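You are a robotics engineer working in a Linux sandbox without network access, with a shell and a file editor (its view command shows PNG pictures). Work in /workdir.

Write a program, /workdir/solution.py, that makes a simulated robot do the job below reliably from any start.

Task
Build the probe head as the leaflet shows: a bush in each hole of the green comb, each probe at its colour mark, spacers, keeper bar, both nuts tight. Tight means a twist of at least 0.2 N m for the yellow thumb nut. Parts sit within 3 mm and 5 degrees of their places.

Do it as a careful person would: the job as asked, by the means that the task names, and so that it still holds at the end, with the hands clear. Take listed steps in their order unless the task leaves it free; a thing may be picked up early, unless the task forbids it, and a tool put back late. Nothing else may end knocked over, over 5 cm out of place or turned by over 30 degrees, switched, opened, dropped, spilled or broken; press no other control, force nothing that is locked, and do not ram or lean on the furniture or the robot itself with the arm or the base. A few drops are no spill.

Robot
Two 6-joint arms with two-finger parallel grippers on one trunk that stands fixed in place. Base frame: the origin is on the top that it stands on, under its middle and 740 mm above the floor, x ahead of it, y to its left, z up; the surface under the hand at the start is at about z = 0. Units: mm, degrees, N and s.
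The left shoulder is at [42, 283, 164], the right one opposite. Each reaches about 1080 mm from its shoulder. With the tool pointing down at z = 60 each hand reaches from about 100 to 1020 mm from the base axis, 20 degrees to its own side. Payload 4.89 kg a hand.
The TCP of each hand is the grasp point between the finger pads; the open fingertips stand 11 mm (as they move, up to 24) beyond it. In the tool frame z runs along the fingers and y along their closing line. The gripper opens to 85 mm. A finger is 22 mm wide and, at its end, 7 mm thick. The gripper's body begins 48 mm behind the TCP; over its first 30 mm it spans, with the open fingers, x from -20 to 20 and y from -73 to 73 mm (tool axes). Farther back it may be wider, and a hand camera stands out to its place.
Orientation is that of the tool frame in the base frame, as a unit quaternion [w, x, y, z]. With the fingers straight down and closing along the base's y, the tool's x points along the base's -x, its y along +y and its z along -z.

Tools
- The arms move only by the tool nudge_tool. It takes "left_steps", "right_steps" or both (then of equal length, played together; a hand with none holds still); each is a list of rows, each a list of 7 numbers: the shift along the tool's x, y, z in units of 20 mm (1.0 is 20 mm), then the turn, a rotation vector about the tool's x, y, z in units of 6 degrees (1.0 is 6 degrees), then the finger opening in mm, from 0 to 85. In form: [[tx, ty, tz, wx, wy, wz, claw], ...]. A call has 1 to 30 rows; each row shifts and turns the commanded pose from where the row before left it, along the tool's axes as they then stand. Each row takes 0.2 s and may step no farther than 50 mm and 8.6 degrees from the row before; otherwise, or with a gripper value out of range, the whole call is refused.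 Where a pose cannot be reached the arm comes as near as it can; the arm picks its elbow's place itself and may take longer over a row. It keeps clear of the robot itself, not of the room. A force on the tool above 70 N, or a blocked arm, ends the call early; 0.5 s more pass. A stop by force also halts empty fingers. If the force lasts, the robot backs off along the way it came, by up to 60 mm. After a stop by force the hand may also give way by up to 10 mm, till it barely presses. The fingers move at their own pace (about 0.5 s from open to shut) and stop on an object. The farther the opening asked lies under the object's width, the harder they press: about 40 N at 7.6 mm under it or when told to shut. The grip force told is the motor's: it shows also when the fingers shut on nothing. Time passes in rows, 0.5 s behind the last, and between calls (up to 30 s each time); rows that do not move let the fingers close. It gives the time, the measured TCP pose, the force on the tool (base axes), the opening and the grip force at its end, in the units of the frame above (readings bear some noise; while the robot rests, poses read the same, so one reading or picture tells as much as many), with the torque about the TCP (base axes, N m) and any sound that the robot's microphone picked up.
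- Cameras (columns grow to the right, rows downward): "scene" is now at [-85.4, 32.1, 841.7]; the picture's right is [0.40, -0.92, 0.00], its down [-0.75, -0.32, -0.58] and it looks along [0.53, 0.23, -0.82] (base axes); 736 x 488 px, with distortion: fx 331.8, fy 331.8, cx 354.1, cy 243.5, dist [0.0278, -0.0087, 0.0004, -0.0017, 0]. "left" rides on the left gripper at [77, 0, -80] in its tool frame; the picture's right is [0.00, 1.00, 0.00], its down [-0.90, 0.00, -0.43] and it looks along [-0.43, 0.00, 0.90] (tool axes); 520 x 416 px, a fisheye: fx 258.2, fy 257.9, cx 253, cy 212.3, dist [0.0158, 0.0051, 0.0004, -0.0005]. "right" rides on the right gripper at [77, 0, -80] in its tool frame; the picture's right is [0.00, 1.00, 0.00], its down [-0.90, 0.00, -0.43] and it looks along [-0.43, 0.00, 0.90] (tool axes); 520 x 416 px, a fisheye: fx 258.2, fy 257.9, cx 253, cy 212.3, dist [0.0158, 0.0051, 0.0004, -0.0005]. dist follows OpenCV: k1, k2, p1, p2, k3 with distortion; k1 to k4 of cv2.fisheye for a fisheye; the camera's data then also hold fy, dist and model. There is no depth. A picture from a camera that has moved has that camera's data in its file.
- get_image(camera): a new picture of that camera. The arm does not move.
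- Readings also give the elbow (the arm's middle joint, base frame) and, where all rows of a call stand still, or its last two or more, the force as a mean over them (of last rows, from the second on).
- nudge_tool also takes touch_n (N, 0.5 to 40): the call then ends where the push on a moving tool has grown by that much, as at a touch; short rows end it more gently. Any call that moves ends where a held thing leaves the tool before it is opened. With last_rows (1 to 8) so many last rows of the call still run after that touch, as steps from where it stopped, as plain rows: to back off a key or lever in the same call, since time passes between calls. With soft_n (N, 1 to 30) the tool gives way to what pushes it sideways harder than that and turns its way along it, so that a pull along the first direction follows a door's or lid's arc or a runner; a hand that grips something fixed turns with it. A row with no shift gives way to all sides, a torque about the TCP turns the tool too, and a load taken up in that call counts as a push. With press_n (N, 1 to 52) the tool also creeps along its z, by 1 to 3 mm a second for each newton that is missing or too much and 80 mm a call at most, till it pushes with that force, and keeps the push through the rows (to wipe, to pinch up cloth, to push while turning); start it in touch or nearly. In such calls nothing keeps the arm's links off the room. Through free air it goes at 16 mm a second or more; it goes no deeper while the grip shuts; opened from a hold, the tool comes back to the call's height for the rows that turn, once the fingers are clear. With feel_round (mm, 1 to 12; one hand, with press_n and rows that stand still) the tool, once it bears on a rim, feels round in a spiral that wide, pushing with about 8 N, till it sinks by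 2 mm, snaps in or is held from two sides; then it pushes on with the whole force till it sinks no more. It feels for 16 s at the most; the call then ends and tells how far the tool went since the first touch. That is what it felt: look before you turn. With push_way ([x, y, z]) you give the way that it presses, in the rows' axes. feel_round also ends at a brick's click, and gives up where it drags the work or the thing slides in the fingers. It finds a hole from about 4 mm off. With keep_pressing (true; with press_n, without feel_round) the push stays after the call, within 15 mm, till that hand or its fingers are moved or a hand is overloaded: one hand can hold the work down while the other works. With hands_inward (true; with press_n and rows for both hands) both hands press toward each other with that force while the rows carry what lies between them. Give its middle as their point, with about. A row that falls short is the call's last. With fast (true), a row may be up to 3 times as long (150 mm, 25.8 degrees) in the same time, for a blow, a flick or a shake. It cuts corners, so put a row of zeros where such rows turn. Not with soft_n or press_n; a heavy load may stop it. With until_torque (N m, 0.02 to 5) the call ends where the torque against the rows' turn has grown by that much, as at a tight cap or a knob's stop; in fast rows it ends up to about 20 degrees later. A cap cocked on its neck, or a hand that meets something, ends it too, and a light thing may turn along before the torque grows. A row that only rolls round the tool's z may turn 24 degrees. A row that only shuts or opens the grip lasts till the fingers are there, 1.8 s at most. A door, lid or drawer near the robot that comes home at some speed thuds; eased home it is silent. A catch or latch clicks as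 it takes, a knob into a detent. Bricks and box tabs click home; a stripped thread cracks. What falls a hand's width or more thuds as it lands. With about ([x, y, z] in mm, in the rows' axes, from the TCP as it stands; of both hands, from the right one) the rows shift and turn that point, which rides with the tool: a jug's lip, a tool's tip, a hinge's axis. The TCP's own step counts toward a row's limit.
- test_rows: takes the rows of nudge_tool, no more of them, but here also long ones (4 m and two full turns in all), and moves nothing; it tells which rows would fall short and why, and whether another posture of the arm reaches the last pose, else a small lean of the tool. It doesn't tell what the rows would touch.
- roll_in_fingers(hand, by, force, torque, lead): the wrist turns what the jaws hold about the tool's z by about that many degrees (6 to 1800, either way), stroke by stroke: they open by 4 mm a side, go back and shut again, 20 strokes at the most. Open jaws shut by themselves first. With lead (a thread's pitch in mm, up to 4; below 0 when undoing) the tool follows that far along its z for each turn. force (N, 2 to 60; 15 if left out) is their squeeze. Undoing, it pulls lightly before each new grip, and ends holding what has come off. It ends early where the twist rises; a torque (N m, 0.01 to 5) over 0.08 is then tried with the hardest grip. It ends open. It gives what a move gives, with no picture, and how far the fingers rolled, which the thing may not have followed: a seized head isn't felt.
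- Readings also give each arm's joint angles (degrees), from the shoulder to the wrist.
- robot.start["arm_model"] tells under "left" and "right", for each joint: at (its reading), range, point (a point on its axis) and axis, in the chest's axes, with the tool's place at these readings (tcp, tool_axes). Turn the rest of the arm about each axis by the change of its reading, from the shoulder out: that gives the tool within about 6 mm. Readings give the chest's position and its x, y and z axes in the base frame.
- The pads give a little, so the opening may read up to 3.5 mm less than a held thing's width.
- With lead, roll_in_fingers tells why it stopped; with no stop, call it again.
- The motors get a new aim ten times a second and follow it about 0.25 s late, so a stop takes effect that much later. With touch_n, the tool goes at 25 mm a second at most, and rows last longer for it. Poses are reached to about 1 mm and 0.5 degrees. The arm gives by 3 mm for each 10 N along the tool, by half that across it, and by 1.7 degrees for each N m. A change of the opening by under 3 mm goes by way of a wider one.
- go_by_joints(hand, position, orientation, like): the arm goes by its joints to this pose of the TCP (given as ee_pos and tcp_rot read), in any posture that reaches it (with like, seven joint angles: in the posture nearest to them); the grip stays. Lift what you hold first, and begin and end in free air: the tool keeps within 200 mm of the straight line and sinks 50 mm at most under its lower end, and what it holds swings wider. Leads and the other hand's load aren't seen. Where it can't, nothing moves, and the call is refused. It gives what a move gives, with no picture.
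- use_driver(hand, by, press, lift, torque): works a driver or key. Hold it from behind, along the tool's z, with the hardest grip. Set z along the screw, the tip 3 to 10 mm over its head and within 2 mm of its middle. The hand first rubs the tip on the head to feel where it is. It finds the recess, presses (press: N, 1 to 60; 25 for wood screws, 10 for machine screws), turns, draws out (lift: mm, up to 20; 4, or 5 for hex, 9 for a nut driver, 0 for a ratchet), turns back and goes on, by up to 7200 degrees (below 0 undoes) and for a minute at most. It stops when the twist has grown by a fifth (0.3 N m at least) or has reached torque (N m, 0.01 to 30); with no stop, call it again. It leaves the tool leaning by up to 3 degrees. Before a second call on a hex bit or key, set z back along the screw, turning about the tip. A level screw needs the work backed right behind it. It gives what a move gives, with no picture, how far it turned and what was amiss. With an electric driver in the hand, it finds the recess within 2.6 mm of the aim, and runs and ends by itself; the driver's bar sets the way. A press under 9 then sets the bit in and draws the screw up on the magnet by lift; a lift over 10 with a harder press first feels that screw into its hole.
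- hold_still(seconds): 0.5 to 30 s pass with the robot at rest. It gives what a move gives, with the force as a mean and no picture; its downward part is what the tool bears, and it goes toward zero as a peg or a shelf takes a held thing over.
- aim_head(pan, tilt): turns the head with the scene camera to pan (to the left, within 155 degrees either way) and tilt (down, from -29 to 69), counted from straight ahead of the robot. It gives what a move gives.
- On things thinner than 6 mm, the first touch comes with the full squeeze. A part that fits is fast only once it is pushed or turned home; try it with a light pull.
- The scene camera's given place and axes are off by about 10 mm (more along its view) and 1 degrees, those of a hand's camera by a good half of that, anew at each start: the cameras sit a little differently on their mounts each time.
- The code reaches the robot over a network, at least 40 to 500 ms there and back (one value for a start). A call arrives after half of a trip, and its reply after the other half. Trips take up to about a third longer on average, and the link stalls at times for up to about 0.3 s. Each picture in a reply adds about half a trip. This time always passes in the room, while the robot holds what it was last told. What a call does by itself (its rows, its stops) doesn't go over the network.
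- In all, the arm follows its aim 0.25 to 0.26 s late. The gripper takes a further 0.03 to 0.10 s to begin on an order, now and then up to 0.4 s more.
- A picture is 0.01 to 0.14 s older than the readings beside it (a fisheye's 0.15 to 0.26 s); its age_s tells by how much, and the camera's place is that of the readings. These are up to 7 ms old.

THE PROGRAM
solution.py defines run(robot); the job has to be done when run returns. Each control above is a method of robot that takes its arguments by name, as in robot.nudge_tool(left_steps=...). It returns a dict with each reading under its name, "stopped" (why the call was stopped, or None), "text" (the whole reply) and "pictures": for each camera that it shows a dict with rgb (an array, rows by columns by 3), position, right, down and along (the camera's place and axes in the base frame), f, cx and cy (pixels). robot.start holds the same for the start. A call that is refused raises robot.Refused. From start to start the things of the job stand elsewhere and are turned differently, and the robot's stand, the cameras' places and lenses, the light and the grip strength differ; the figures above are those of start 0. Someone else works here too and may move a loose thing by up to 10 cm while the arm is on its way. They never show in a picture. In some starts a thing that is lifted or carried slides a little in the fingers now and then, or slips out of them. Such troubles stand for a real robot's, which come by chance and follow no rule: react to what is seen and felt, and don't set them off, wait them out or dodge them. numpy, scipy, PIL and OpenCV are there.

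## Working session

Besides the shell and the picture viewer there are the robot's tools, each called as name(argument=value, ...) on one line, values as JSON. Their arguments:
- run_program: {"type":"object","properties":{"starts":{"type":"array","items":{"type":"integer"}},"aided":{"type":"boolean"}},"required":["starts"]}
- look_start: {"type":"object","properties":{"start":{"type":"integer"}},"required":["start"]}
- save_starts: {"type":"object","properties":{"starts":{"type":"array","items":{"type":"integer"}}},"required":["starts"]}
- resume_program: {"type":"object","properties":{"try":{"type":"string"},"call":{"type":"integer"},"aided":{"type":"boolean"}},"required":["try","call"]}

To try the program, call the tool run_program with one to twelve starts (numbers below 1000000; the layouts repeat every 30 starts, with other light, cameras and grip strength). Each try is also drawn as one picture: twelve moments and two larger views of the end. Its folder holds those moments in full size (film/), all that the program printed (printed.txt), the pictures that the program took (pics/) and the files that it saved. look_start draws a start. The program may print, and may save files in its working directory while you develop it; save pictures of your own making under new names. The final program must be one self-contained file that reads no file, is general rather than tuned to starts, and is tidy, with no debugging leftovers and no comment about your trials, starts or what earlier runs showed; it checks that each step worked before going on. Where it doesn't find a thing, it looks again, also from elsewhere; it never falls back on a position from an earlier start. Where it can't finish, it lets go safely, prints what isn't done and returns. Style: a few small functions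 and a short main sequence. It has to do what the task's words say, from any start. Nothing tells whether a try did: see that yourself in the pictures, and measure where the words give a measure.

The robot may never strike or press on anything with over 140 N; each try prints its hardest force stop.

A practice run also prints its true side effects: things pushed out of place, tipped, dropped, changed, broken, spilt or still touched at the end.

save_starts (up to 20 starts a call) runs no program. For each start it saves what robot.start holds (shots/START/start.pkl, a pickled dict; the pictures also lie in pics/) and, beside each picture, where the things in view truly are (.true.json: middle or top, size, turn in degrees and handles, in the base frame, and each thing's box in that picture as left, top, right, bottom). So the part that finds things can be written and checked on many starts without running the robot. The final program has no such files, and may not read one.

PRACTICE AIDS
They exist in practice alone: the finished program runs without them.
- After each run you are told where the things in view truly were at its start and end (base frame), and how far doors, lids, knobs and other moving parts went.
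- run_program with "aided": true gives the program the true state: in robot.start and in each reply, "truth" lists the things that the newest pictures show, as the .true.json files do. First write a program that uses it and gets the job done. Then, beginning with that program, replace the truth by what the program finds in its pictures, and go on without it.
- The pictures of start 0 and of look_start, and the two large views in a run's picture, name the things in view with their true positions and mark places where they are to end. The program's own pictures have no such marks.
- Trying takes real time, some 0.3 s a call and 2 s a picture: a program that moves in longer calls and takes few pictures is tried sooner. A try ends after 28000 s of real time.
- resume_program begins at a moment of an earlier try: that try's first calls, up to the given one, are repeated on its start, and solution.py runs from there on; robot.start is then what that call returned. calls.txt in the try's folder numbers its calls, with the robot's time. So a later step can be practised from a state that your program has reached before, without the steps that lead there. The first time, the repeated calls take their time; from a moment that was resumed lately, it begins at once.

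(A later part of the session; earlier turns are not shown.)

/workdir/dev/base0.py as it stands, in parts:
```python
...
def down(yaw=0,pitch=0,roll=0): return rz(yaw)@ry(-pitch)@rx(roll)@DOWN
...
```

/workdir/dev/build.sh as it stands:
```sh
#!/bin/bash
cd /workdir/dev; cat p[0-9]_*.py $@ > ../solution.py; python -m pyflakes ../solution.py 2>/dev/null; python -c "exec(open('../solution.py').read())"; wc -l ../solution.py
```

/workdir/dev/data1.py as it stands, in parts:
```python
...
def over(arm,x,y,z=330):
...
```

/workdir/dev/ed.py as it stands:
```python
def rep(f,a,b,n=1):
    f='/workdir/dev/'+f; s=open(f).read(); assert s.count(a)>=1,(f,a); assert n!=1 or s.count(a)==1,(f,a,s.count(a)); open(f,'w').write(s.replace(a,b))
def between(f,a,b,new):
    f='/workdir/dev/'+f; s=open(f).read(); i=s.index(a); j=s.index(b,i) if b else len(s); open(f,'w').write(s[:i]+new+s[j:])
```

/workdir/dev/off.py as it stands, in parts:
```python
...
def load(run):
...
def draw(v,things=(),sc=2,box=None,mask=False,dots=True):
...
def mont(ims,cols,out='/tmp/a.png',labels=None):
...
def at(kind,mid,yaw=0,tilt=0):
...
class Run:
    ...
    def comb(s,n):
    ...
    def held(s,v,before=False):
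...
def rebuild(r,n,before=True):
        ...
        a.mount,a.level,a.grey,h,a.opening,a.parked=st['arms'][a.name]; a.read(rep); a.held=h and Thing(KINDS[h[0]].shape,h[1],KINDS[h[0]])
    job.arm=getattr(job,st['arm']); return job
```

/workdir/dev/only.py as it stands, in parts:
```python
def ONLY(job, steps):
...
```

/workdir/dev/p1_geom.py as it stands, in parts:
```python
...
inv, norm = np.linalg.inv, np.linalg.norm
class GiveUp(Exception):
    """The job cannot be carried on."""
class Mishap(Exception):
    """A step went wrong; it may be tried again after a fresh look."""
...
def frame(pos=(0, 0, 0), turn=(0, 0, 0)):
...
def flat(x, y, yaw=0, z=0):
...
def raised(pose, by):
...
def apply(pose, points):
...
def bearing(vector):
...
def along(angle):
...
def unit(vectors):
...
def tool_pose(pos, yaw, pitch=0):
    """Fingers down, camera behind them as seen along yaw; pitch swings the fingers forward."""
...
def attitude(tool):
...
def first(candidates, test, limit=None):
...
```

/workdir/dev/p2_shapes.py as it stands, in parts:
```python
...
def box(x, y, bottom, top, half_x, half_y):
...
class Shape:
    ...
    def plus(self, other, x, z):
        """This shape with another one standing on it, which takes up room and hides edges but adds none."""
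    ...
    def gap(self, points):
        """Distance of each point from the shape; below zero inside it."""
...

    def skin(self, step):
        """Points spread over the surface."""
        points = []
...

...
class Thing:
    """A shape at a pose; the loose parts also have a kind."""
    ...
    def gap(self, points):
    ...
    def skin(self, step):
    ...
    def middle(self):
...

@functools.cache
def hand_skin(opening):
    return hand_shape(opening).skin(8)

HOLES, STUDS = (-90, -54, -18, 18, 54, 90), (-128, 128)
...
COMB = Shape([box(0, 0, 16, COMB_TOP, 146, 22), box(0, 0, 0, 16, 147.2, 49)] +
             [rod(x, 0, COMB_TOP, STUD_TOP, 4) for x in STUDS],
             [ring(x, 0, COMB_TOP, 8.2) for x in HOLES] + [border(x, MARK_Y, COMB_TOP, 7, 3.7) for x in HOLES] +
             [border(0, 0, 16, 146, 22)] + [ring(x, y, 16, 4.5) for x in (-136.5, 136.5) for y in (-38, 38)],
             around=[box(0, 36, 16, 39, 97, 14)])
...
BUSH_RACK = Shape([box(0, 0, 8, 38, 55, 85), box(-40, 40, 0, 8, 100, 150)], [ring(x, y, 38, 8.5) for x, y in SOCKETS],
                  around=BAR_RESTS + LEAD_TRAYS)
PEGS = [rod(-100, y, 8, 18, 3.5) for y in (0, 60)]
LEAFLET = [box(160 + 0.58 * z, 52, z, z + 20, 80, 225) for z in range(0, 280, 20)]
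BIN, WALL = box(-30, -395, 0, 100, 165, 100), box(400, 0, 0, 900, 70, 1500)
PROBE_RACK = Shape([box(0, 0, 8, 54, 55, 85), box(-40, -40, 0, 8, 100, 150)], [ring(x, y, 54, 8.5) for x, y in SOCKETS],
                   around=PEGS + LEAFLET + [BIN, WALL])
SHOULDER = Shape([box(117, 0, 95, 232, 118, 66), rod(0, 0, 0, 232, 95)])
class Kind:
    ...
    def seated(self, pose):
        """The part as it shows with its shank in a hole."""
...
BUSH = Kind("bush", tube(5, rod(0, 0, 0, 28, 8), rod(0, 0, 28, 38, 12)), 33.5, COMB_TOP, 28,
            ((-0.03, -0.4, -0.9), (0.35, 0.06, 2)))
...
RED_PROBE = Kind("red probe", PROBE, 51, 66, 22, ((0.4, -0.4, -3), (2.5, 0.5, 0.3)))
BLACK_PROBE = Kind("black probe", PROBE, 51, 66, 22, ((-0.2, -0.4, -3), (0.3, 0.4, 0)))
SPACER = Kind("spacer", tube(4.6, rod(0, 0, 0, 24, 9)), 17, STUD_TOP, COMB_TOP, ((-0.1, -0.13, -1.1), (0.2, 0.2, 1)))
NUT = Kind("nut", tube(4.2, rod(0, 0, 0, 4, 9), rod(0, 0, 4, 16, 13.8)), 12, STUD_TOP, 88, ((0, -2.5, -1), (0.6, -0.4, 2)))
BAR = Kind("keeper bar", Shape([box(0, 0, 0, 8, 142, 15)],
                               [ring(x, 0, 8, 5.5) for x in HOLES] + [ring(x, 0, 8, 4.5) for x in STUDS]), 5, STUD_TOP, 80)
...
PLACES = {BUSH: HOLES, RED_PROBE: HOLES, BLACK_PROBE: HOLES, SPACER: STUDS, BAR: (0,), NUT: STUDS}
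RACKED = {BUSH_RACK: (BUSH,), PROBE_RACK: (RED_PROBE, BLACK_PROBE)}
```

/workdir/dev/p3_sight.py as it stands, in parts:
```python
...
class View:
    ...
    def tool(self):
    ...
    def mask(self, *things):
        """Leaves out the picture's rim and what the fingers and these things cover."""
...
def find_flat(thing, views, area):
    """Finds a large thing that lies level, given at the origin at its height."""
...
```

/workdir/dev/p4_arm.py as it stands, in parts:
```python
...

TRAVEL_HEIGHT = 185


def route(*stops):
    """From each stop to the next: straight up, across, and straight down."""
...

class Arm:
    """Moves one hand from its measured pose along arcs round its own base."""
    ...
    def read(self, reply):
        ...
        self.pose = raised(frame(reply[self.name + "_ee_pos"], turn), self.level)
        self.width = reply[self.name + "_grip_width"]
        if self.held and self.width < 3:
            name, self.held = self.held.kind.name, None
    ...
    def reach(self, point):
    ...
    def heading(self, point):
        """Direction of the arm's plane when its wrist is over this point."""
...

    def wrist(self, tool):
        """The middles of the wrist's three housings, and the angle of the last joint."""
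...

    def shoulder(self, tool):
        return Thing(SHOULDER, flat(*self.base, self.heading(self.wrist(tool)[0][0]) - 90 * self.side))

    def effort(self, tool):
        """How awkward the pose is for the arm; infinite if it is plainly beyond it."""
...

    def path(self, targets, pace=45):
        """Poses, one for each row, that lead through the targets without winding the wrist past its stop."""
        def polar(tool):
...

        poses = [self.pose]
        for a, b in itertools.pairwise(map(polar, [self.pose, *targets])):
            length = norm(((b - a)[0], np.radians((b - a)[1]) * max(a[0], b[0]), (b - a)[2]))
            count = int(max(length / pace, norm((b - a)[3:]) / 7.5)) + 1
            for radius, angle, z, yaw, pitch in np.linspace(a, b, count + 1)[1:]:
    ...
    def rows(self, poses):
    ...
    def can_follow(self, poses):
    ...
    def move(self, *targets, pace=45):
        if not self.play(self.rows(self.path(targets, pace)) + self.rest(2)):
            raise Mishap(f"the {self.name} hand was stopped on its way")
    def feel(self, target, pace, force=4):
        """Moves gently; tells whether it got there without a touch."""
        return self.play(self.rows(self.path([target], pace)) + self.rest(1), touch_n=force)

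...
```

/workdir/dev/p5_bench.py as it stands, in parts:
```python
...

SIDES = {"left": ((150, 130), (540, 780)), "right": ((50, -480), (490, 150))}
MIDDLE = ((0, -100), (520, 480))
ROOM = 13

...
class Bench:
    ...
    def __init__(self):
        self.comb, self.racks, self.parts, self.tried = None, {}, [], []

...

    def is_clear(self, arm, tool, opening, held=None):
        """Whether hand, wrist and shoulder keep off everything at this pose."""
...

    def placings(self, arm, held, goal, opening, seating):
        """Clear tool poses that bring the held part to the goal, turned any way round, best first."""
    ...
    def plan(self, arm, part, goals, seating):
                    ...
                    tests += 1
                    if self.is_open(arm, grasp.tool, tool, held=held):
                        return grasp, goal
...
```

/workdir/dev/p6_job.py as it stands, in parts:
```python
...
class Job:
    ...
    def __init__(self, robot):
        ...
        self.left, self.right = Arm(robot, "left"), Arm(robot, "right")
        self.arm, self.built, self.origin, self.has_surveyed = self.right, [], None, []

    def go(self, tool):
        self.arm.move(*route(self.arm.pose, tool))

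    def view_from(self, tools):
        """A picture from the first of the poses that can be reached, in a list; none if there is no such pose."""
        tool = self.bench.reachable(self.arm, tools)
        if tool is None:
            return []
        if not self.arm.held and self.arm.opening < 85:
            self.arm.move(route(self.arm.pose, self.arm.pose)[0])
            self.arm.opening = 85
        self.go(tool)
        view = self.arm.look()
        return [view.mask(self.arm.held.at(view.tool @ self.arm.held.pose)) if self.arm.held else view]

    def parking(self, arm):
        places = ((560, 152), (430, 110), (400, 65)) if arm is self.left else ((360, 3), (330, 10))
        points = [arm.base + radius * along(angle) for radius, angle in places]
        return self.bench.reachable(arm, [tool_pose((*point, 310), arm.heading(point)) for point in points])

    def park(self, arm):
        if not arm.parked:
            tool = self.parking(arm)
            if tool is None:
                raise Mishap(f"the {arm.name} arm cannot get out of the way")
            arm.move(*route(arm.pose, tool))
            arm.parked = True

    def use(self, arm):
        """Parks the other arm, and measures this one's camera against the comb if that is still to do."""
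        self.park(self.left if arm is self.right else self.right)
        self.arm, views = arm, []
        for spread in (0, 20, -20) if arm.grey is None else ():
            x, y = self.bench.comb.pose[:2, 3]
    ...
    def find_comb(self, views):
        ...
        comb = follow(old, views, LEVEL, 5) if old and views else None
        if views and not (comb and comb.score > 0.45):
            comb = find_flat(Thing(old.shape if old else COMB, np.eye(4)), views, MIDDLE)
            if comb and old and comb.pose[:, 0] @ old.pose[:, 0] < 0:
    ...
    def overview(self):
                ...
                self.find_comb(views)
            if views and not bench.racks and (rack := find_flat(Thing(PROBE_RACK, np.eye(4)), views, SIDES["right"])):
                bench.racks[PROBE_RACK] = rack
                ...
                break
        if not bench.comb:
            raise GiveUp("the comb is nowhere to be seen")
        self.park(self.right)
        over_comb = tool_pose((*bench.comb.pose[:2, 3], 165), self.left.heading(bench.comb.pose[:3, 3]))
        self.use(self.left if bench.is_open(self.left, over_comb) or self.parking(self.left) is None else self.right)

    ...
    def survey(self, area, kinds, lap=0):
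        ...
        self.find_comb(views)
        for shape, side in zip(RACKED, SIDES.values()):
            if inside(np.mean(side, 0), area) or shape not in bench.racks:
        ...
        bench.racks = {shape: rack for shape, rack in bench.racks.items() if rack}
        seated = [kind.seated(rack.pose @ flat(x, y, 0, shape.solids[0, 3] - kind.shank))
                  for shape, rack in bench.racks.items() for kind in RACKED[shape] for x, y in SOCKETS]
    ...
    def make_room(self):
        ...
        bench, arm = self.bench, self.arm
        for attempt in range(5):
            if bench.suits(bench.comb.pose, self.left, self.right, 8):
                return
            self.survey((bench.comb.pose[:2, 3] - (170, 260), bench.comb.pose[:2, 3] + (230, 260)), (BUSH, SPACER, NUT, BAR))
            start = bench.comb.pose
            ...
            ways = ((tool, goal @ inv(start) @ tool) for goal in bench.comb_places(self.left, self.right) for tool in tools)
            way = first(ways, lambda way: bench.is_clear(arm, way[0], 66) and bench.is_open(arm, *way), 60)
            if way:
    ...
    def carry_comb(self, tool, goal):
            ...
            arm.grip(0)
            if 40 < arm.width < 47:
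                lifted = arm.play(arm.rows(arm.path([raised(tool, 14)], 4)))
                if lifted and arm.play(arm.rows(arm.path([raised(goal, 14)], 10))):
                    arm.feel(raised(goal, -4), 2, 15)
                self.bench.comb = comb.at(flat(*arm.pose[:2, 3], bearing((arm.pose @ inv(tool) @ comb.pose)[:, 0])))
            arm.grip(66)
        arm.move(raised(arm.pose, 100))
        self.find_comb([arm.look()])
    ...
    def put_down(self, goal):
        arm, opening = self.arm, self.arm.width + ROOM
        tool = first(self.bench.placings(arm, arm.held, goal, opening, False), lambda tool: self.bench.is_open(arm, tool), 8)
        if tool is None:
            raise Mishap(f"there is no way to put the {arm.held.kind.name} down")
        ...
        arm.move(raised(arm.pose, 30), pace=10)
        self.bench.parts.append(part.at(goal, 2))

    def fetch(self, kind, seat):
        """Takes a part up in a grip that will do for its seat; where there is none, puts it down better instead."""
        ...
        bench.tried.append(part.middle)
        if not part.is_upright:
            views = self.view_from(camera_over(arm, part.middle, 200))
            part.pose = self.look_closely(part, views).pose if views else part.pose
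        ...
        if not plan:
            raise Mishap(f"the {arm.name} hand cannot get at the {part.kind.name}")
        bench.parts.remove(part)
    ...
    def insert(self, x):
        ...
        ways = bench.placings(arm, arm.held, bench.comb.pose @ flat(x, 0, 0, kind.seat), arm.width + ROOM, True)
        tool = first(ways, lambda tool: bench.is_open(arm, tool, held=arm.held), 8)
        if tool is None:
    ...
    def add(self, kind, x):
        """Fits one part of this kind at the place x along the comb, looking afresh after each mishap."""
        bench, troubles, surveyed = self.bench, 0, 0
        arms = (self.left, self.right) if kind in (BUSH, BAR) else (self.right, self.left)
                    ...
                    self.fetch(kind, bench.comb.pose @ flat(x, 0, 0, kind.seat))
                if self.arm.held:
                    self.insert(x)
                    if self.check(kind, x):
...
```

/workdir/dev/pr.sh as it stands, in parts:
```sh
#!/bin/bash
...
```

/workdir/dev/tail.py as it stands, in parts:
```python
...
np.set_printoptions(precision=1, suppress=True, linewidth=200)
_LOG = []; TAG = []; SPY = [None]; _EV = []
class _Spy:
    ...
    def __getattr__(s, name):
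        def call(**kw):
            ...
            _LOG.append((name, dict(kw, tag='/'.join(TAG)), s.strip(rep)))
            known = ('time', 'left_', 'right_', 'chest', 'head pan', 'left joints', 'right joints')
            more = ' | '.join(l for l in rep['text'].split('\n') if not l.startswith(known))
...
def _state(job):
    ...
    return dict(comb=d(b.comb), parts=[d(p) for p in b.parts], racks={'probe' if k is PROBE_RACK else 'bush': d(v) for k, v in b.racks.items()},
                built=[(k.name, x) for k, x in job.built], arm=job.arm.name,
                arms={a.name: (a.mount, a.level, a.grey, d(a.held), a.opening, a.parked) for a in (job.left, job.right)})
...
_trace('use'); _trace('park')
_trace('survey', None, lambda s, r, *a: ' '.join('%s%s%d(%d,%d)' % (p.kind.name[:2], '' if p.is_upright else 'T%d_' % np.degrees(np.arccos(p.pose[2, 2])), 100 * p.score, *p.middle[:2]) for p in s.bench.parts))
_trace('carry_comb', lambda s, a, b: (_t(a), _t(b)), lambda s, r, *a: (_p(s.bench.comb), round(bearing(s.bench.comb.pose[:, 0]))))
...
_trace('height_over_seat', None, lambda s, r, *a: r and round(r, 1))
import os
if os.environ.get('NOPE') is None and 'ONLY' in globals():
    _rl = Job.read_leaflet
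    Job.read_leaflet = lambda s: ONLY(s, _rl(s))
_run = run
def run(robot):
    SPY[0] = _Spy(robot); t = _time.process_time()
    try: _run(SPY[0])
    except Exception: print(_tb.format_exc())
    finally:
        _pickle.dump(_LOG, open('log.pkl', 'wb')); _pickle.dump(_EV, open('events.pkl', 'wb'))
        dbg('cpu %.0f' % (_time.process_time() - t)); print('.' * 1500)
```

```bash
cd /workdir; export OMP_NUM_THREADS=1; cat > /tmp/e.py <<'E'
exec(open('dev/ed.py').read())
rep('p2_shapes.py',"BIN, WALL = box(-30, -395, 0, 100, 165, 100), box(400, 0, 0, 900, 70, 1500)",
 "BIN, WALLS = box(-30, -395, 0, 100, 165, 100), [box(430, 0, 0, 900, 100, 1500), box(0, -625, 0, 900, 1500, 100)]")
rep('p2_shapes.py',"around=PEGS + LEAFLET + [BIN, WALL])","around=[*PEGS, *LEAFLET, BIN, *WALLS])")
rep('p2_shapes.py',"    def skin(self, step):\n        \"\"\"Points","    @functools.cache\n    def skin(self, step):\n        \"\"\"Points")
between('p4_arm.py','def route(','class Arm','')
rep('p4_arm.py',"TRAVEL_HEIGHT = 185\n","TRAVEL_HEIGHT = 185\nSHOULDER_HEIGHT, UPPER_ARM, FOREARM = 164, 425, 392\n")
rep('p4_arm.py',"""        self.width = reply[self.name + "_grip_width"]
""","""        self.width, self.load = reply[self.name + "_grip_width"], -reply[self.name + "_force"][2]
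""")
between('p4_arm.py','    def wrist(','    def shoulder','''    def joints(self, tool):
        """The middles of the wrist's three housings and of the elbow, and the angle of the last joint."""
        centre = tool[:3, 3] - 242 * tool[:3, 2]
        ahead, across = (np.append(along(self.heading(centre) + turn), 0) for turn in (0, 90))
        out = unit(np.cross(tool[:3, 2], across))
        knuckle, shoulder = centre - 100 * out, np.append(self.base, SHOULDER_HEIGHT)
        span = (knuckle - shoulder) @ ahead, (knuckle - shoulder)[2]
        bend = np.arccos(np.clip((UPPER_ARM ** 2 + norm(span) ** 2 - FOREARM ** 2) / (2 * UPPER_ARM * norm(span)), -1, 1))
        elbow = shoulder + UPPER_ARM * along(bearing(span) + np.degrees(bend)) @ (ahead, (0, 0, 1))
        return np.array([centre, knuckle, knuckle + self.side * 127 * across, elbow]), bearing(-out @ tool[:3, :2])

''')
rep('p4_arm.py',"self.wrist(","self.joints(",0)
rep('p4_arm.py','''    def path(self, targets, pace=45):
        """Poses, one for each row, that lead through the targets without winding the wrist past its stop."""''',
'''    def leg(self, start, end, radii):
        """Stops from start to end: up, across at a distance from the base that lies between the radii, and down."""
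        height = max(TRAVEL_HEIGHT, start[2, 3], end[2, 3])
        lifted, aloft = ([raised(pose, min(rise, height - pose[2, 3])) for pose in (start, end)] for rise in (60, height))
        for pose in aloft:
            pose[:2, 3] = self.base + np.clip(self.reach(pose[:3, 3]), *radii) * unit(pose[:2, 3] - self.base)
        return [lifted[0], *aloft, lifted[1], end]

    def path(self, stops, pace=45):
        """Poses, one for each row, that lead from stop to stop without winding the wrist past its end."""''')
rep('p4_arm.py',"""        poses = [self.pose]
        for a, b in itertools.pairwise(map(polar, [self.pose, *targets])):""","""        poses = [stops[0]]
        for a, b in itertools.pairwise(map(polar, stops)):""")
rep('p4_arm.py',"count = int(max(length / pace, norm((b - a)[3:]) / 7.5)) + 1","count = int(max(length / pace, norm((b - a)[3:]) / 7.5) + 0.999)")
rep('p4_arm.py',"self.path(targets, pace)","self.path([self.pose, *targets], pace)")
rep('p4_arm.py',"self.path([target], pace)","self.path([self.pose, target], pace)")

between('p5_bench.py','SIDES = {','ROOM = 13','''WITHIN_REACH = ((0, -480), (520, 480))
SIDES = {"left": ((-150, 330), (150, 790)), "right": ((-340, -230), (80, 190))}
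WIDER_SIDES = {"left": ((-380, 180), (150, 850)), "right": ((-380, -300), (90, 420))}
''')
between('p5_bench.py','    def is_clear(','    def placings','''    def area(self, corners):
        """An area given from the probe rack, as far as it lies in front of the robot."""
        return np.maximum(self.racks[PROBE_RACK].pose[:2, 3] + corners, (0, -np.inf))

    def is_clear(self, arm, tool, opening, held=None):
        """Whether hand, wrist, elbow and shoulder keep off everything at this pose."""
        hand, housings = apply(raised(tool, 2), hand_skin(round(opening))), arm.joints(tool)[0]
        if hand[:, 2].min() < 3.4 or housings[:, 2].min() < 70:
            return False
        low = hand[hand[:, 2] < 110]
        for thing in self.things:
            points = hand if thing.shape is PROBE_RACK else low
            if thing.gap(points).min(initial=99) < 3.4 or thing.gap(housings).min() < 64:
                return False
        shoulder, studs = arm.shoulder(tool), self.comb and apply(self.comb.pose, np.array([(x, 0, 160) for x in STUDS]))
        if self.comb and shoulder.gap(studs).min() < min(10, arm.shoulder(arm.pose).gap(studs).min() - 2):
            return False
        return not held or shoulder.gap(apply(tool, held.skin(20))).min() > 10

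    def is_free(self, arm, stops, opening, held):
        """Whether the way through the stops is clear, once it has left the spot where it starts."""
        def is_blocked(tool):
            return not self.is_clear(arm, tool, opening, held) or bool(held) and any(
                thing.gap(apply(tool, held.skin(20))).min() < 5 for thing in self.things)

        onward = itertools.dropwhile(is_blocked, arm.path(stops))
        return next(onward, None) is not None and not any(map(is_blocked, onward))

    def route(self, arm, stops, opening=85, held=None):
        """Targets that take the arm to each stop in turn, to the last one with the held part; None if there is no way."""
        targets = [arm.pose]
        for stop in stops:
            legs = (arm.leg(targets[-1], stop, radii) for radii in ((0, 999), (0, 480), (440, 999), (440, 440), (0, 360)))
            leg = first(legs, lambda leg: self.is_free(arm, leg[:-1], opening, held if stop is stops[-1] else None))
            if leg is None:
                return None
            targets += leg
        return targets[1:] if arm.can_follow(arm.path(targets)) else None

    def route_to_any(self, arm, tools, opening=85, held=None):
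        """The route to the first of the poses that the arm can get to, or None."""
        return first((self.route(arm, [tool], opening, held) for tool in tools
                      if arm.effort(tool) < np.inf and self.is_clear(arm, tool, opening, held)), bool)

''')
rep('p5_bench.py',"if self.is_open(arm, grasp.tool, tool, held=held):","if self.route(arm, [grasp.tool, tool], opening, held):")

between('p6_job.py','    def go(','    def use(','''    def go(self, tool):
        targets = self.bench.route(self.arm, [tool], self.arm.opening or self.arm.width, self.arm.held)
        if not targets:
            raise Mishap(f"the {self.arm.name} hand finds no clear way")
        self.arm.move(*targets)

    def view_from(self, tools):
        """A picture from the first of the poses that can be reached, in a list; none if there is no such pose."""
        arm = self.arm
        if not arm.held and arm.opening < 85:
            arm.move(raised(arm.pose, np.clip(TRAVEL_HEIGHT - arm.pose[2, 3], 0, 60)))
            arm.opening = 85
        targets = self.bench.route_to_any(arm, tools, arm.opening or arm.width, arm.held)
        if not targets:
            return []
        arm.move(*targets)
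        view = arm.look()
        return [view.mask(arm.held.at(view.tool @ arm.held.pose)) if arm.held else view]

    def parking_route(self, arm):
        places = ((560, 152), (430, 110), (400, 65)) if arm is self.left else ((360, 3), (330, 10))
        points = [arm.base + radius * along(angle) for radius, angle in places]
        return self.bench.route_to_any(arm, [tool_pose((*point, 310), arm.heading(point)) for point in points], arm.width)

    def park(self, arm):
        if not arm.parked:
            targets = self.parking_route(arm)
            if not targets:
                raise Mishap(f"the {arm.name} arm cannot get out of the way")
            arm.move(*targets)
            arm.parked = True

''')
rep('p6_job.py',"comb and comb.score > 0.45","comb and comb.score > 0.3")
rep('p6_job.py',"np.eye(4)), views, MIDDLE)","np.eye(4)), views, WITHIN_REACH)")
rep('p6_job.py','views, SIDES["right"])):','views, WITHIN_REACH)):')
rep('p6_job.py','''        if not bench.comb:
            raise GiveUp("the comb is nowhere to be seen")''','''        else:
            raise GiveUp(f"the {'probe rack' if bench.comb else 'comb'} is nowhere to be seen")''')
rep('p6_job.py',"bench.is_open(self.left, over_comb) or self.parking(self.left) is None","bench.route(self.left, [over_comb]) or not self.parking_route(self.left)")
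between('p6_job.py',"        for shape, side in zip(RACKED","        seated = [kind.seated(rack",'''        for shape in RACKED:
            if shape not in bench.racks or inside(bench.racks[shape].middle, area):
                rack = find_flat(Thing(shape, np.eye(4)), views, area)
                bench.racks.update({shape: rack} if rack else {})
''')
rep('p6_job.py',"bench.is_clear(arm, way[0], 66) and bench.is_open(arm, *way), 60)","bench.is_clear(arm, way[0], 66) and bench.route(arm, way, 66), 60)")
between('p6_job.py',"            if 40 < arm.width < 47:","                self.bench.comb = comb.at(",'''            if 40 < arm.width < 47:
                arm.move(raised(tool, 16), pace=4)
                if arm.play(arm.rows(arm.path([arm.pose, raised(goal, arm.pose[2, 3] - tool[2, 3])], 10))):
                    arm.feel(raised(goal, 2), 3, 15)
                while arm.load > 8 and arm.pose[2, 3] > tool[2, 3] - 6:
                    arm.move(raised(arm.pose, -3), pace=1)
''')
rep('p6_job.py',"lambda tool: self.bench.is_open(arm, tool), 8)","\n                     lambda tool: self.bench.route(arm, [tool], arm.width, arm.held), 8)")
rep('p6_job.py',"goal, opening, False), \n","goal, opening, False),\n")
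rep('p6_job.py',"bench.is_open(arm, tool, held=arm.held), 8)","bench.route(arm, [tool], arm.width, arm.held), 8)")
between('p6_job.py','    def fetch(','        if not part.is_upright:\n            views','''    def best_bet(self, kind, seat, arms):
        """The most promising part of a kind and the arm to take it, after the measure of that promise; or None."""
        def promise(part, arm):
            tries = sum(1 + (other is arm) for other, place in self.tried if norm(part.middle - place) < 8)
            return part.score + (norm((part.pose - seat)[:2, 3]) < 5) - 0.04 * tries - 0.06 * arms.index(arm)

        bets = [(promise(part, arm), part, arm) for part in self.bench.parts if part.kind is kind
                for arm in arms if arm.reach(part.middle) < 950]
        return max(bets, key=lambda bet: bet[0], default=None)

    def find(self, kind, seat, lap):
        """Settles on a part and gets an arm ready for it; from the first lap on, it looks anew all over."""
        arms = (self.left, self.right) if kind in (BUSH, BAR) else (self.right, self.left)
        for arm in arms:
            if arm not in self.has_surveyed:
                self.use(arm)
                self.survey(self.bench.area(SIDES[arm.name]), (BUSH, BAR) if arm is self.left else (SPACER, NUT))
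                self.has_surveyed.append(arm)
            if lap:
                self.use(arm)
                self.survey(self.bench.area(WIDER_SIDES[arm.name]), (kind,), lap)
            bet = self.best_bet(kind, seat, arms)
            if bet and bet[0] > 0.3:
                break
        if not bet:
            raise Mishap(f"no {kind.name} is in sight")
        _, part, arm = bet
        self.tried.append((arm, part.middle))
        self.use(arm)
        return part

    def fetch(self, part, seat):
        """Takes a part up in a grip that will do for its seat; where there is none, puts it down better instead."""
        bench, arm = self.bench, self.arm
''')
rep('p6_job.py',"cannot get at the {kind.name}","cannot get at the {part.kind.name}")
rep('p5_bench.py',"self.comb, self.racks, self.parts, self.tried = None, {}, [], []","self.comb, self.racks, self.parts = None, {}, []")
rep('p6_job.py',"self.arm, self.built, self.origin, self.has_surveyed = self.right, [], None, []","self.arm, self.origin = self.right, None\n        self.built, self.tried, self.has_surveyed = [], [], []")
between('p6_job.py',"        bench, troubles, surveyed = self.bench, 0, 0","                if self.arm.held:\n                    self.insert",'''        bench, troubles, laps = self.bench, 0, 0
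        for _ in range(12):
            try:
                if self.arm.held and troubles % 3 == 2:
                    self.put_down(self.origin)
                if not self.arm.held:
                    seat, lap, laps = bench.comb.pose @ flat(x, 0, 0, kind.seat), troubles * (troubles > laps), troubles
                    self.fetch(self.find(kind, seat, lap), seat)
''')
rep('p6_job.py',"part.at(goal, 2)","part.at(goal, 0.9)")
rep('p6_job.py',"self.survey((bench.comb.pose[:2, 3] - (170, 260), bench.comb.pose[:2, 3] + (230, 260)), (BUSH","self.survey(bench.comb.pose[:2, 3] + ((-170, -260), (230, 260)), (BUSH")
rep('p6_job.py',"for attempt in range(5):\n            if bench.suits","for _ in range(5):\n            if bench.suits")
rep('tail.py',"for p in s.bench.parts))","for p in s.bench.parts if p.kind in a[1] or not a[2:] and p.kind in (RED_PROBE, BLACK_PROBE) and SPACER in a[1]))")
rep('tail.py',"'left joints', 'right joints')","'left joints', 'right joints', 'hardest press', 'stops so')")
rep('tail.py',"built=[(k.name, x) for k, x in job.built],","built=[(k.name, x) for k, x in job.built], surveyed=[a.name for a in job.has_surveyed], steps=[(k.name, x) for k, x in STEPS],")
rep('tail.py',"SPY = [None];","SPY = [None]; STEPS = [];")
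between('tail.py',"import os\n","_run = run",'''_rl = Job.read_leaflet
def _steps(s):
    steps = _rl(s); STEPS[:] = ONLY(s, steps) if 'ONLY' in globals() else steps
    return list(STEPS)
Job.read_leaflet = _steps
def _restore(robot):
    """Dev only: the job as it stood in an earlier try."""
    import base64, zlib
    model, st = _pickle.loads(zlib.decompress(base64.b64decode(STATE))); robot.start = dict(robot.start, arm_model=model); _LOG[0][2]['arm_model'] = model
    K = {k.name: k for k in PLACES}; job = Job(robot); b = job.bench; sh = COMB
    for k, x in st['built']: sh = sh.plus(K[k].head, x, K[k].seat); job.built.append((K[k], x))
    R = {'probe': PROBE_RACK, 'bush': BUSH_RACK}
    b.comb = Thing(sh, st['comb'][1]); b.racks = {R[k]: Thing(R[k], v[1]) for k, v in st['racks'].items()}
    b.parts = [Thing(K[k].shape, p, K[k], sc) for k, p, sc in st['parts']]
    for a in (job.left, job.right):
        a.mount, a.level, a.grey, h, a.opening, a.parked = st['arms'][a.name]; a.read(robot.start); a.held = h and Thing(K[h[0]].shape, h[1], K[h[0]])
    job.arm = getattr(job, st['arm']); job.has_surveyed = [getattr(job, n) for n in st.get('surveyed', ('left', 'right'))]
    STEPS[:] = [(K[k], x) for k, x in st.get('steps', ()) if (k, x) not in st['built']]
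    return job
''')
rep('tail.py',"    try: _run(SPY[0])","    try: RESUME(_restore(SPY[0])) if 'STATE' in globals() else _run(SPY[0])")
rep('off.py',"job.arm=getattr(job,st['arm']); return job","job.arm=getattr(job,st['arm']); job.has_surveyed=[job.left,job.right]; return job")
E
python /tmp/e.py; cat > dev/state.py <<'E'
import pickle,sys,base64,zlib
run,n=sys.argv[1],int(sys.argv[2])
log=pickle.load(open(f'/workdir/runs/{run}/log.pkl','rb')); ev=pickle.load(open(f'/workdir/runs/{run}/events.pkl','rb'))
e=[e for e in ev if e[0]<=n][-1]; print(e[:3],log[n][0],log[n][1].get('tag'))
open('/workdir/dev/st.py','w').write('STATE = %r\n'%base64.b64encode(zlib.compress(pickle.dumps((log[0][2]['arm_model'],e[3])))))
E
python dev/state.py 009_start0 203; sed -n '200,207p' runs/009_start0/calls.txt
cat > dev/exp.py <<'E'
def RESUME(job):
    arm = job.arm; r = job.robot
    def tighten(self):
        arm.held = None
        for i in range(4):
            rep = arm.read(r.roll_in_fingers(hand=arm.name, by=(360, 1080, 1800, 1800)[i], lead=1.25, torque=0.35))
            dbg(_t(arm.pose), rep['right_joint angles'], rep['right_grip_width'], rep['right_ft_torque'], rep['stopped'], sorted(set(rep) - set(r.start))); arm.look()
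            if i and rep['stopped']: break
        arm.grip(NUT.width + ROOM)
    Job.tighten = tighten
    job.insert(-128); job.check(NUT, -128)
E
dev/build.sh st.py exp.py tail.py
```

```text
(203, 'insert', 'in') nudge_tool add/fetch/pick
200 339.6 s get_image
201 341.2 s nudge_tool
202 342.4 s nudge_tool
203 344.0 s nudge_tool
204 344.2 s test_rows
205 348.4 s nudge_tool
206 348.6 s get_image
207 350.7 s nudge_tool
1326 ../solution.py
Traceback (most recent call last):
  File "/tmp/e.py", line 185, in <module>
    rep('p6_job.py',"cannot get at the {kind.name}","cannot get at the {part.kind.name}")
    ~~~^^^^^^^^^^^^^^^^^^^^^^^^^^^^^^^^^^^^^^^^^^^^^^^^^^^^^^^^^^^^^^^^^^^^^^^^^^^^^^^^^^
  File "<string>", line 2, in rep
AssertionError: ('/workdir/dev/p6_job.py', 'cannot get at the {kind.name}')
```

```bash
cd /workdir; grep -n "def \|cannot get at" dev/p6_job.py; sed -n '/def fetch/,/def aim/p' dev/p6_job.py
```

```text
7:    def __init__(self, robot):
12:    def go(self, tool):
18:    def view_from(self, tools):
31:    def parking_route(self, arm):
36:    def park(self, arm):
44:    def use(self, arm):
63:    def find_comb(self, views):
74:    def overview(self):
91:    def read_leaflet(self):
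102:    def survey(self, area, kinds, lap=0):
128:    def make_room(self):
143:    def carry_comb(self, tool, goal):
162:    def look_closely(self, part, views):
173:    def pick(self, grasp):
194:    def look_at_held(self):
205:    def put_down(self, goal):
220:    def best_bet(self, kind, seat, arms):
222:        def promise(part, arm):
230:    def find(self, kind, seat, lap):
251:    def fetch(self, part, seat):
260:            raise Mishap(f"the {arm.name} hand cannot get at the {part.kind.name}")
266:    def aim(self, seat, height):
282:    def insert(self, x):
303:    def tighten(self):
312:    def height_over_seat(self, kind, x, views):
321:    def check(self, kind, x):
333:    def add(self, kind, x):
362:    def leave(self):
367:def run(robot):
    def fetch(self, part, seat):
        """Takes a part up in a grip that will do for its seat; where there is none, puts it down better instead."""
        bench, arm = self.bench, self.arm
        if not part.is_upright:
            views = self.view_from(camera_over(arm, part.middle, 200))
            part.pose = self.look_closely(part, views).pose if views else part.pose
        direct = bench.plan(arm, part, [seat], True)
        plan = direct or first((bench.plan(arm, part, goals, False) for goals in bench.free_places(arm, part)), bool)
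        if not plan:
            raise Mishap(f"the {arm.name} hand cannot get at the {part.kind.name}")
        bench.parts.remove(part)
        self.pick(plan[0])
        if not direct:
            self.put_down(plan[1])

    def aim(self, seat, height):
```

```bash
cd /workdir; export OMP_NUM_THREADS=1; python - <<'E'
s=open('/tmp/e.py').read(); i=s.index("rep('p5_bench.py',\"self.comb, self.racks, self.parts, self.tried")
exec("exec(open('dev/ed.py').read())\n"+s[i:])
E
dev/build.sh st.py exp.py tail.py; cat > /tmp/q.py <<'E'
exec(open('/workdir/dev/off.py').read())
r2=Run('009_start6'); job=rebuild(r2,101); b=job.bench; a=job.right
for part in b.parts:
    if part.kind in (SPACER,NUT):
        t=time.time(); p=b.plan(a,part,[b.comb.pose@flat(128,0,0,part.kind.seat)],True); print(part.kind.name,part.middle,p and (p[0].tool[:3,3],attitude(p[0].tool)),time.time()-t)
r=Run('009_start0'); job=rebuild(r,192); b=job.bench; a=job.right
for dy in (0,50):
  for th in b.things: th.pose=flat(0,dy)@th.pose
  for part in b.parts:
    if part.kind in (SPACER,NUT):
        t=time.time(); p=b.plan(a,part,[b.comb.pose@flat(128,0,0,part.kind.seat)],True); print(part.kind.name,part.middle,p and (p[0].tool[:3,3],attitude(p[0].tool)),time.time()-t)
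        g=tool_pose((*part.middle[:2],38),a.heading(part.middle)); print([a.joints(raised(g,z))[0][3] for z in (0,40,60,147)],b.racks[PROBE_RACK].pose[1,3]-525)
E
python /tmp/q.py
```

```text
1334 ../solution.py
nut [ 239.4  -326.08   16.9 ] None 0.8491818904876709
nut [ 168.16 -250.43   16.16] None 1.0335731506347656
spacer [ 187.45 -193.29   20.48] (array([ 187.45, -193.29,   42.48]), (np.float64(25.074190838192635), np.float64(7.016709298534876e-15))) 0.2194347381591797
spacer [ 92.15 -93.76  12.74] (array([ 92.15, -93.76,  34.74]), (np.float64(62.57518288039046), np.float64(7.016709298534876e-15))) 0.2442162036895752
spacer [299.46 421.11  19.46] None 0.5135729312896729
[array([218.62, -75.23, 355.31]), array([216.62, -79.56, 364.49]), array([215.97, -80.99, 367.4 ]), array([218.17, -76.21, 357.43])] -590.3584835669873
nut [ 269.39 -209.26   16.59] (array([ 269.39, -209.26,   38.59]), (np.float64(14.047165942114631), np.float64(7.0167092985348775e-15))) 0.17235493659973145
[array([ -22.79, -447.5 ,  579.95]), array([ -73.71, -464.41,  564.97]), array([ -92.92, -470.79,  557.27]), array([-141.69, -486.99,  532.05])] -590.3584835669873
nut [ 234.5  -152.32    8.59] (array([ 234.5 , -152.32,   30.59]), (np.float64(11.877846390336842), np.float64(7.0167092985348775e-15))) 0.2517659664154053
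[array([  12.77, -449.64,  585.33]), array([ -31.04, -477.12,  575.18]), array([ -48.29, -487.95,  569.32]), array([ -94.92, -517.2 ,  547.63])] -590.3584835669873
spacer [299.46 471.11  19.46] None 0.39367032051086426
[array([227.04, -33.84, 224.04]), array([225.71, -36.92, 244.09]), array([224.91, -38.76, 253.93]), array([220.54, -48.87, 294.82])] -540.3584835669873
nut [ 269.39 -159.26   16.59] None 6.0356831550598145
[array([  27.34, -437.08,  587.4 ]), array([ -17.07, -460.31,  580.01]), array([ -34.95, -469.67,  575.27]), array([ -85.06, -495.87,  556.21])] -540.3584835669873
nut [ 234.5  -102.32    8.59] None 4.084901332855225
[array([  56.55, -422.84,  588.98]), array([  20.46, -452.62,  585.9 ]), array([   5.41, -465.04,  583.07]), array([ -39.17, -501.82,  569.09])] -540.3584835669873
```

```bash
cd /workdir; export OMP_NUM_THREADS=1; cat > /tmp/q.py <<'E'
exec(open('/workdir/dev/off.py').read())
np.set_printoptions(precision=0)
r=Run('009_start0'); job=rebuild(r,192); b=job.bench; a=job.right
for th in b.things: th.pose=flat(0,50)@th.pose
print(a.pose[:3,3],a.joints(a.pose)[0])
part=[p for p in b.parts if p.kind is NUT][1]
g=tool_pose((*part.middle[:2],30.6),a.heading(part.middle))
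for radii in ((0, 999), (0, 480), (440, 999), (440, 440), (0, 360)):
    ps=a.path(a.leg(a.pose,g,radii)[:-1]); print(radii,''.join('.X'[not b.is_clear(a,p,40)] for p in ps))
for p in a.path(a.leg(a.pose,g,(440,440))[:-1]): print(p[:3,3],b.racks[PROBE_RACK].gap(a.joints(p)[0]),b.racks[PROBE_RACK].gap(apply(p,hand_skin(40))).min())
print(job.parking_route(a) is not None)
r2=Run('009_start6'); job=rebuild(r2,101); b=job.bench; a=job.right
for part in b.parts:
    if part.kind is NUT:
        t=time.time(); p=first((b.plan(a,part,goals,False) for goals in b.free_places(a,part)),bool); print(part.middle,p and (p[0].tool[:3,3],attitude(p[0].tool),p[1][:3,3]),time.time()-t)
E
python /tmp/q.py
```

```text
[ 418. -401.  308.] [[ 417. -402.  550.]
 [ 323. -369.  550.]
 [ 281. -489.  550.]
 [ -92. -367.  558.]]
(0, 999) X......XXXXXXX.
(0, 480) X......XXXXXXX.
(440, 999) XXX...........XXX..
(440, 440) XXX...........XXX..
(0, 360) X......XXXXXXX.
[ 418. -401.  308.] [138. 171.  51. 172.] 69.95709399736131
[ 459. -399.  308.] [142. 170.  48. 153.] 72.70144240097818
[ 499. -397.  308.] [144. 169.  46. 138.] 74.92794196860154
[ 495. -352.  308.] [188. 204.  78. 131.] 119.4699294672863
[ 486. -309.  308.] [232. 237. 110. 124.] 111.22694103221197
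[ 472. -266.  308.] [255. 270. 143. 116.] 104.61014388521846
[ 454. -225.  308.] [270. 277. 175. 109.] 107.17704587209441
[ 433. -186.  308.] [270. 290. 206. 102.] 123.7322160465969
[ 407. -149.  308.] [270. 303. 237.  95.] 133.1413928216886
[ 378. -116.  308.] [270. 317. 267.  88.] 148.48913658811315
[345. -85. 308.] [283. 333. 295.  82.] 167.32008817243167
[310. -58. 308.] [307. 351. 310.  76.] 189.32076657541677
[272. -34. 308.] [330. 371. 318.  71.] 214.1450292176233
[266. -46. 271.] [316. 366. 313.  65.] 194.4353954878702
[259. -57. 235.] [311. 357. 301.  62.] 158.2683163617632
[253. -68. 199.] [301. 341. 298.  61.] 122.10123723565619
[247. -80. 163.] [288. 305. 285.  63.] 85.93415811033151
[241. -91. 127.] [269. 269. 269.  69.] 72.24896872592295
[ 235. -102.   91.] [233. 233. 233.  79.] 59.59999985733512
True
[ 239. -326.   17.] (array([ 243., -326.,   40.]), (np.float64(2.6531016912147294), np.float64(-10.000000000000007)), array([ 390., -400.,    0.])) 0.21888303756713867
[ 168. -250.   16.] (array([ 173., -249.,   40.]), (np.float64(14.47695595200841), np.float64(-19.999999999999993)), array([110.,   0.,   0.])) 0.2234482765197754
```

```bash
cd /workdir; export OMP_NUM_THREADS=1; cat > /tmp/e.py <<'E'
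exec(open('dev/ed.py').read())
between('p4_arm.py','    def leg(','    def path(','''    def leg(self, start, end, radii):
        """Stops from start to end: up, across at a distance from the base that lies between the radii, and down."""
        def way_up(pose):
            lifted = raised(pose, min(60, height - pose[2, 3]))
            shifted = frame((*unit(pose[:2, 3] - self.base) * (np.clip(self.reach(pose[:3, 3]), *radii)
                                                               - self.reach(pose[:3, 3])), 0)) @ lifted
            return [lifted, shifted, raised(shifted, height - shifted[2, 3])]

        height = max(TRAVEL_HEIGHT, start[2, 3], end[2, 3])
        return [*way_up(start), *way_up(end)[::-1], end]

''')
rep('p6_job.py',"((360, 3), (330, 10))","((360, 3), (350, 12), (400, 20))")
E
python /tmp/e.py; dev/build.sh st.py exp.py tail.py; python /tmp/q.py | head -9
```

```text
1337 ../solution.py
[ 418. -401.  308.] [[ 417. -402.  550.]
 [ 323. -369.  550.]
 [ 281. -489.  550.]
 [ -92. -367.  558.]]
(0, 999) X......XXXXXXX.
(0, 480) X......XXXXXXX.
(440, 999) XXX.................
(440, 440) XXX.................
(0, 360) X......XXXXXXX..
```

resume_program(try="009_start0", call=203, aided=true)

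```text
start 0: the program ran to its end; ended at 516 s after 21 calls; force stops 0; side effects: none; picture: runs/010_start0/film.png
truly, at the start (base frame, mm): green probe comb middle [255.0, 216.0, 49.0], turned -49.0 degrees; insulating bush middle [368.0, 575.0, 29.0], turned -90.0 degrees; red contact probe middle [368.0, -5.0, 50.0], turned -90.0 degrees; insulating bush middle [368.0, 515.0, 29.0], turned -90.0 degrees; black contact probe middle [428.0, -5.0, 50.0], turned -90.0 degrees; insulating bush middle [395.0, 391.0, 19.0], turned -128.0 degrees; red contact probe middle [368.0, -65.0, 50.0], turned -90.0 degrees; insulating bush middle [487.0, 615.0, 19.0], turned -148.0 degrees; black contact probe middle [428.0, -65.0, 50.0], turned -90.0 degrees; insulating bush middle [428.0, 515.0, 29.0], turned -90.0 degrees; red contact probe middle [368.0, -125.0, 50.0], turned -90.0 degrees; insulating bush middle [468.0, 396.0, 19.0], turned -79.0 degrees; black contact probe middle [428.0, -125.0, 50.0], turned -90.0 degrees; keeper bar middle [298.0, 555.0, 22.0], turned -90.0 degrees; steel spacer middle [331.0, 16.0, 20.0], turned -5.0 degrees; steel spacer middle [236.0, -33.0, 12.0], turned 174.0 degrees
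truly, at the end (base frame, mm): green probe comb middle [275.0, 154.0, 49.0], turned -9.0 degrees; insulating bush middle [368.0, 575.0, 29.0], turned -90.0 degrees; red contact probe middle [368.0, -5.0, 50.0], turned -90.0 degrees; insulating bush middle [368.0, 515.0, 29.0], turned -90.0 degrees; black contact probe middle [428.0, -5.0, 50.0], turned -90.0 degrees; insulating bush middle [395.0, 391.0, 19.0], turned -128.0 degrees; red contact probe middle [368.0, -65.0, 50.0], turned -90.0 degrees; insulating bush middle [487.0, 615.0, 19.0], turned -148.0 degrees; black contact probe middle [428.0, -65.0, 50.0], turned -90.0 degrees; insulating bush middle [428.0, 515.0, 29.0], turned -90.0 degrees; red contact probe middle [368.0, -125.0, 50.0], turned -90.0 degrees; insulating bush middle [468.0, 396.0, 19.0], turned -79.0 degrees; black contact probe middle [428.0, -125.0, 50.0], turned -90.0 degrees; keeper bar middle [274.0, 154.0, 84.0], turned 171.0 degrees; steel spacer middle [401.0, 134.0, 68.0], turned 1.0 degrees; steel spacer middle [149.0, 173.0, 68.0], turned 121.0 degrees
0.0', '[275.7 154.4  -0. ] t0 s0.38') 
   #12 358s ['insert'] nudge z 124.2 [-1.  -1.   0.8] stopped in row 5 (right hand): TOUCH
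   #13 385s ['insert'] roll_ z 123.0 [-0.6  0.8 -0.1] fingers rolled: 360.0 | strokes: 3
#13 385s [148.3 173.9 122.9] yaw -10 p -0.2 [68.5, 20.0, 0.0, 100.6, 121.2, 89.6, 78.3] 38.3 [0.01, -0.01, -0.03] None ['fingers rolled', 'strokes']
   #15 445s ['insert'] roll_ z 120.3 [-0.9  0.4  0. ] fingers rolled: 970.0 | strokes: 6
#15 445s [148.4 173.8 120.2] yaw -80 p -0.4 [68.9, 20.1, 0.0, 100.9, 121.9, 90.7, 148.6] 38.3 [0.0, -0.02, -0.02] None ['fingers rolled', 'strokes']
   #17 512s ['insert'] roll_ z 117.2 [-1.6 -0.5  0.8] fingers rolled: 865.0 | strokes: 7 | stopped: the twist at the wrist rose to the torque asked for
#17 512s [147.5 173.  117.1] yaw 11 p 0.7 [68.9, 20.4, 0.0, 100.9, 121.7, 90.5, 57.6] 38.3 [-0.01, -0.03, 0.03] the twist at the wrist rose to the torque asked for ['fingers rolled', 'strokes']
#21 515s height_over_seat -1.5 
#21 515s cpu 1
............................................................................................................................................................................................................................................................................................................................................................................................................................................................................................................................................................................................................................................................................................................................................................................................................................................................................................................................................................................................................................................................................................................................................................................................................................................................................................................................................................................................................................................................................................................................................................
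```

```bash
cd /workdir; export OMP_NUM_THREADS=1; dev/pr.sh runs/010_start0 200 | head -8; cat > /tmp/q.py <<'E'
exec(open('/workdir/dev/off.py').read())
r=Run('010_start0'); ims=[]
for n,l in enumerate(r.log):
    if l[0]=='roll_in_fingers': print(l[2]['text'][-300:].split('\n')[-4:])
for n in r.pics[-5:]:
    v=r.view(n); ims.append(draw(v,[],3,((148.5,173.8,92),60))); print(n,[(t['name'],t['centre'],t['tilt']) for t in v.truth if 'nut' in t['name'] or 'bar' in t['name']],v.tool[:3,3])
mont(ims,5)
E
python /tmp/q.py
```

```text
#4 349s look_at_held held [-0.2 0.2 29. ] r [ 0. -0.1 0. ] s0.53 
#6 351s look_at_held held [-0.2 0.2 29. ] r [ 0. -0.1 0. ] s0.54 
#8 353s look_at_held held [-0.2 0.2 29. ] r [ 0. -0.1 0. ] s0.58 
#10 354s look_at_held held [-0.2 0.2 29. ] r [ 0. -0.1 0. ] s0.59 
#11 356s aim ('[149.4 175.1 129.9] yaw -10 p 0.0', '[275.7 154.4 -0. ] t0 s0.38') 
 #12 358s ['insert'] nudge z 124.2 [-1. -1. 0.8] stopped in row 5 (right hand): TOUCH
 #13 385s ['insert'] roll_ z 123.0 [-0.6 0.8 -0.1] fingers rolled: 360.0 | strokes: 3
#13 385s [148.3 173.9 122.9] yaw -10 p -0.2 [68.5, 20.0, 0.0, 100.6, 121.2, 89.6, 78.3] 38.3 [0.01, -0.01, -0.03] None ['fingers rolled', 'strokes']
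['chest axes: [[1.0, 0.0, 0.0], [0.0, 1.0, 0.0], [0.0, 0.0, 1.0]]', 'head pan, tilt: [23.3, 54.6]', 'fingers rolled: 360.0', 'strokes: 3']
['chest axes: [[1.0, 0.0, 0.0], [0.0, 1.0, 0.0], [0.0, 0.0, 1.0]]', 'head pan, tilt: [23.3, 54.6]', 'fingers rolled: 970.0', 'strokes: 6']
['head pan, tilt: [23.3, 54.6]', 'fingers rolled: 865.0', 'strokes: 7', 'stopped: the twist at the wrist rose to the torque asked for']
10 [('keeper bar', [275.0, 155.0, 84.0], 0)] [148.91 174.82 132.04]
14 [('keeper bar', [275.0, 154.0, 84.0], 0)] [147.59 173.89 123.28]
16 [('keeper bar', [275.0, 154.0, 84.0], 0)] [147.55 173.65 120.75]
18 [('keeper bar', [274.0, 154.0, 84.0], 0)] [147.13 172.82 117.67]
21 [('keeper bar', [274.0, 154.0, 84.0], 0)] [146.75 172.41 150.58]
```

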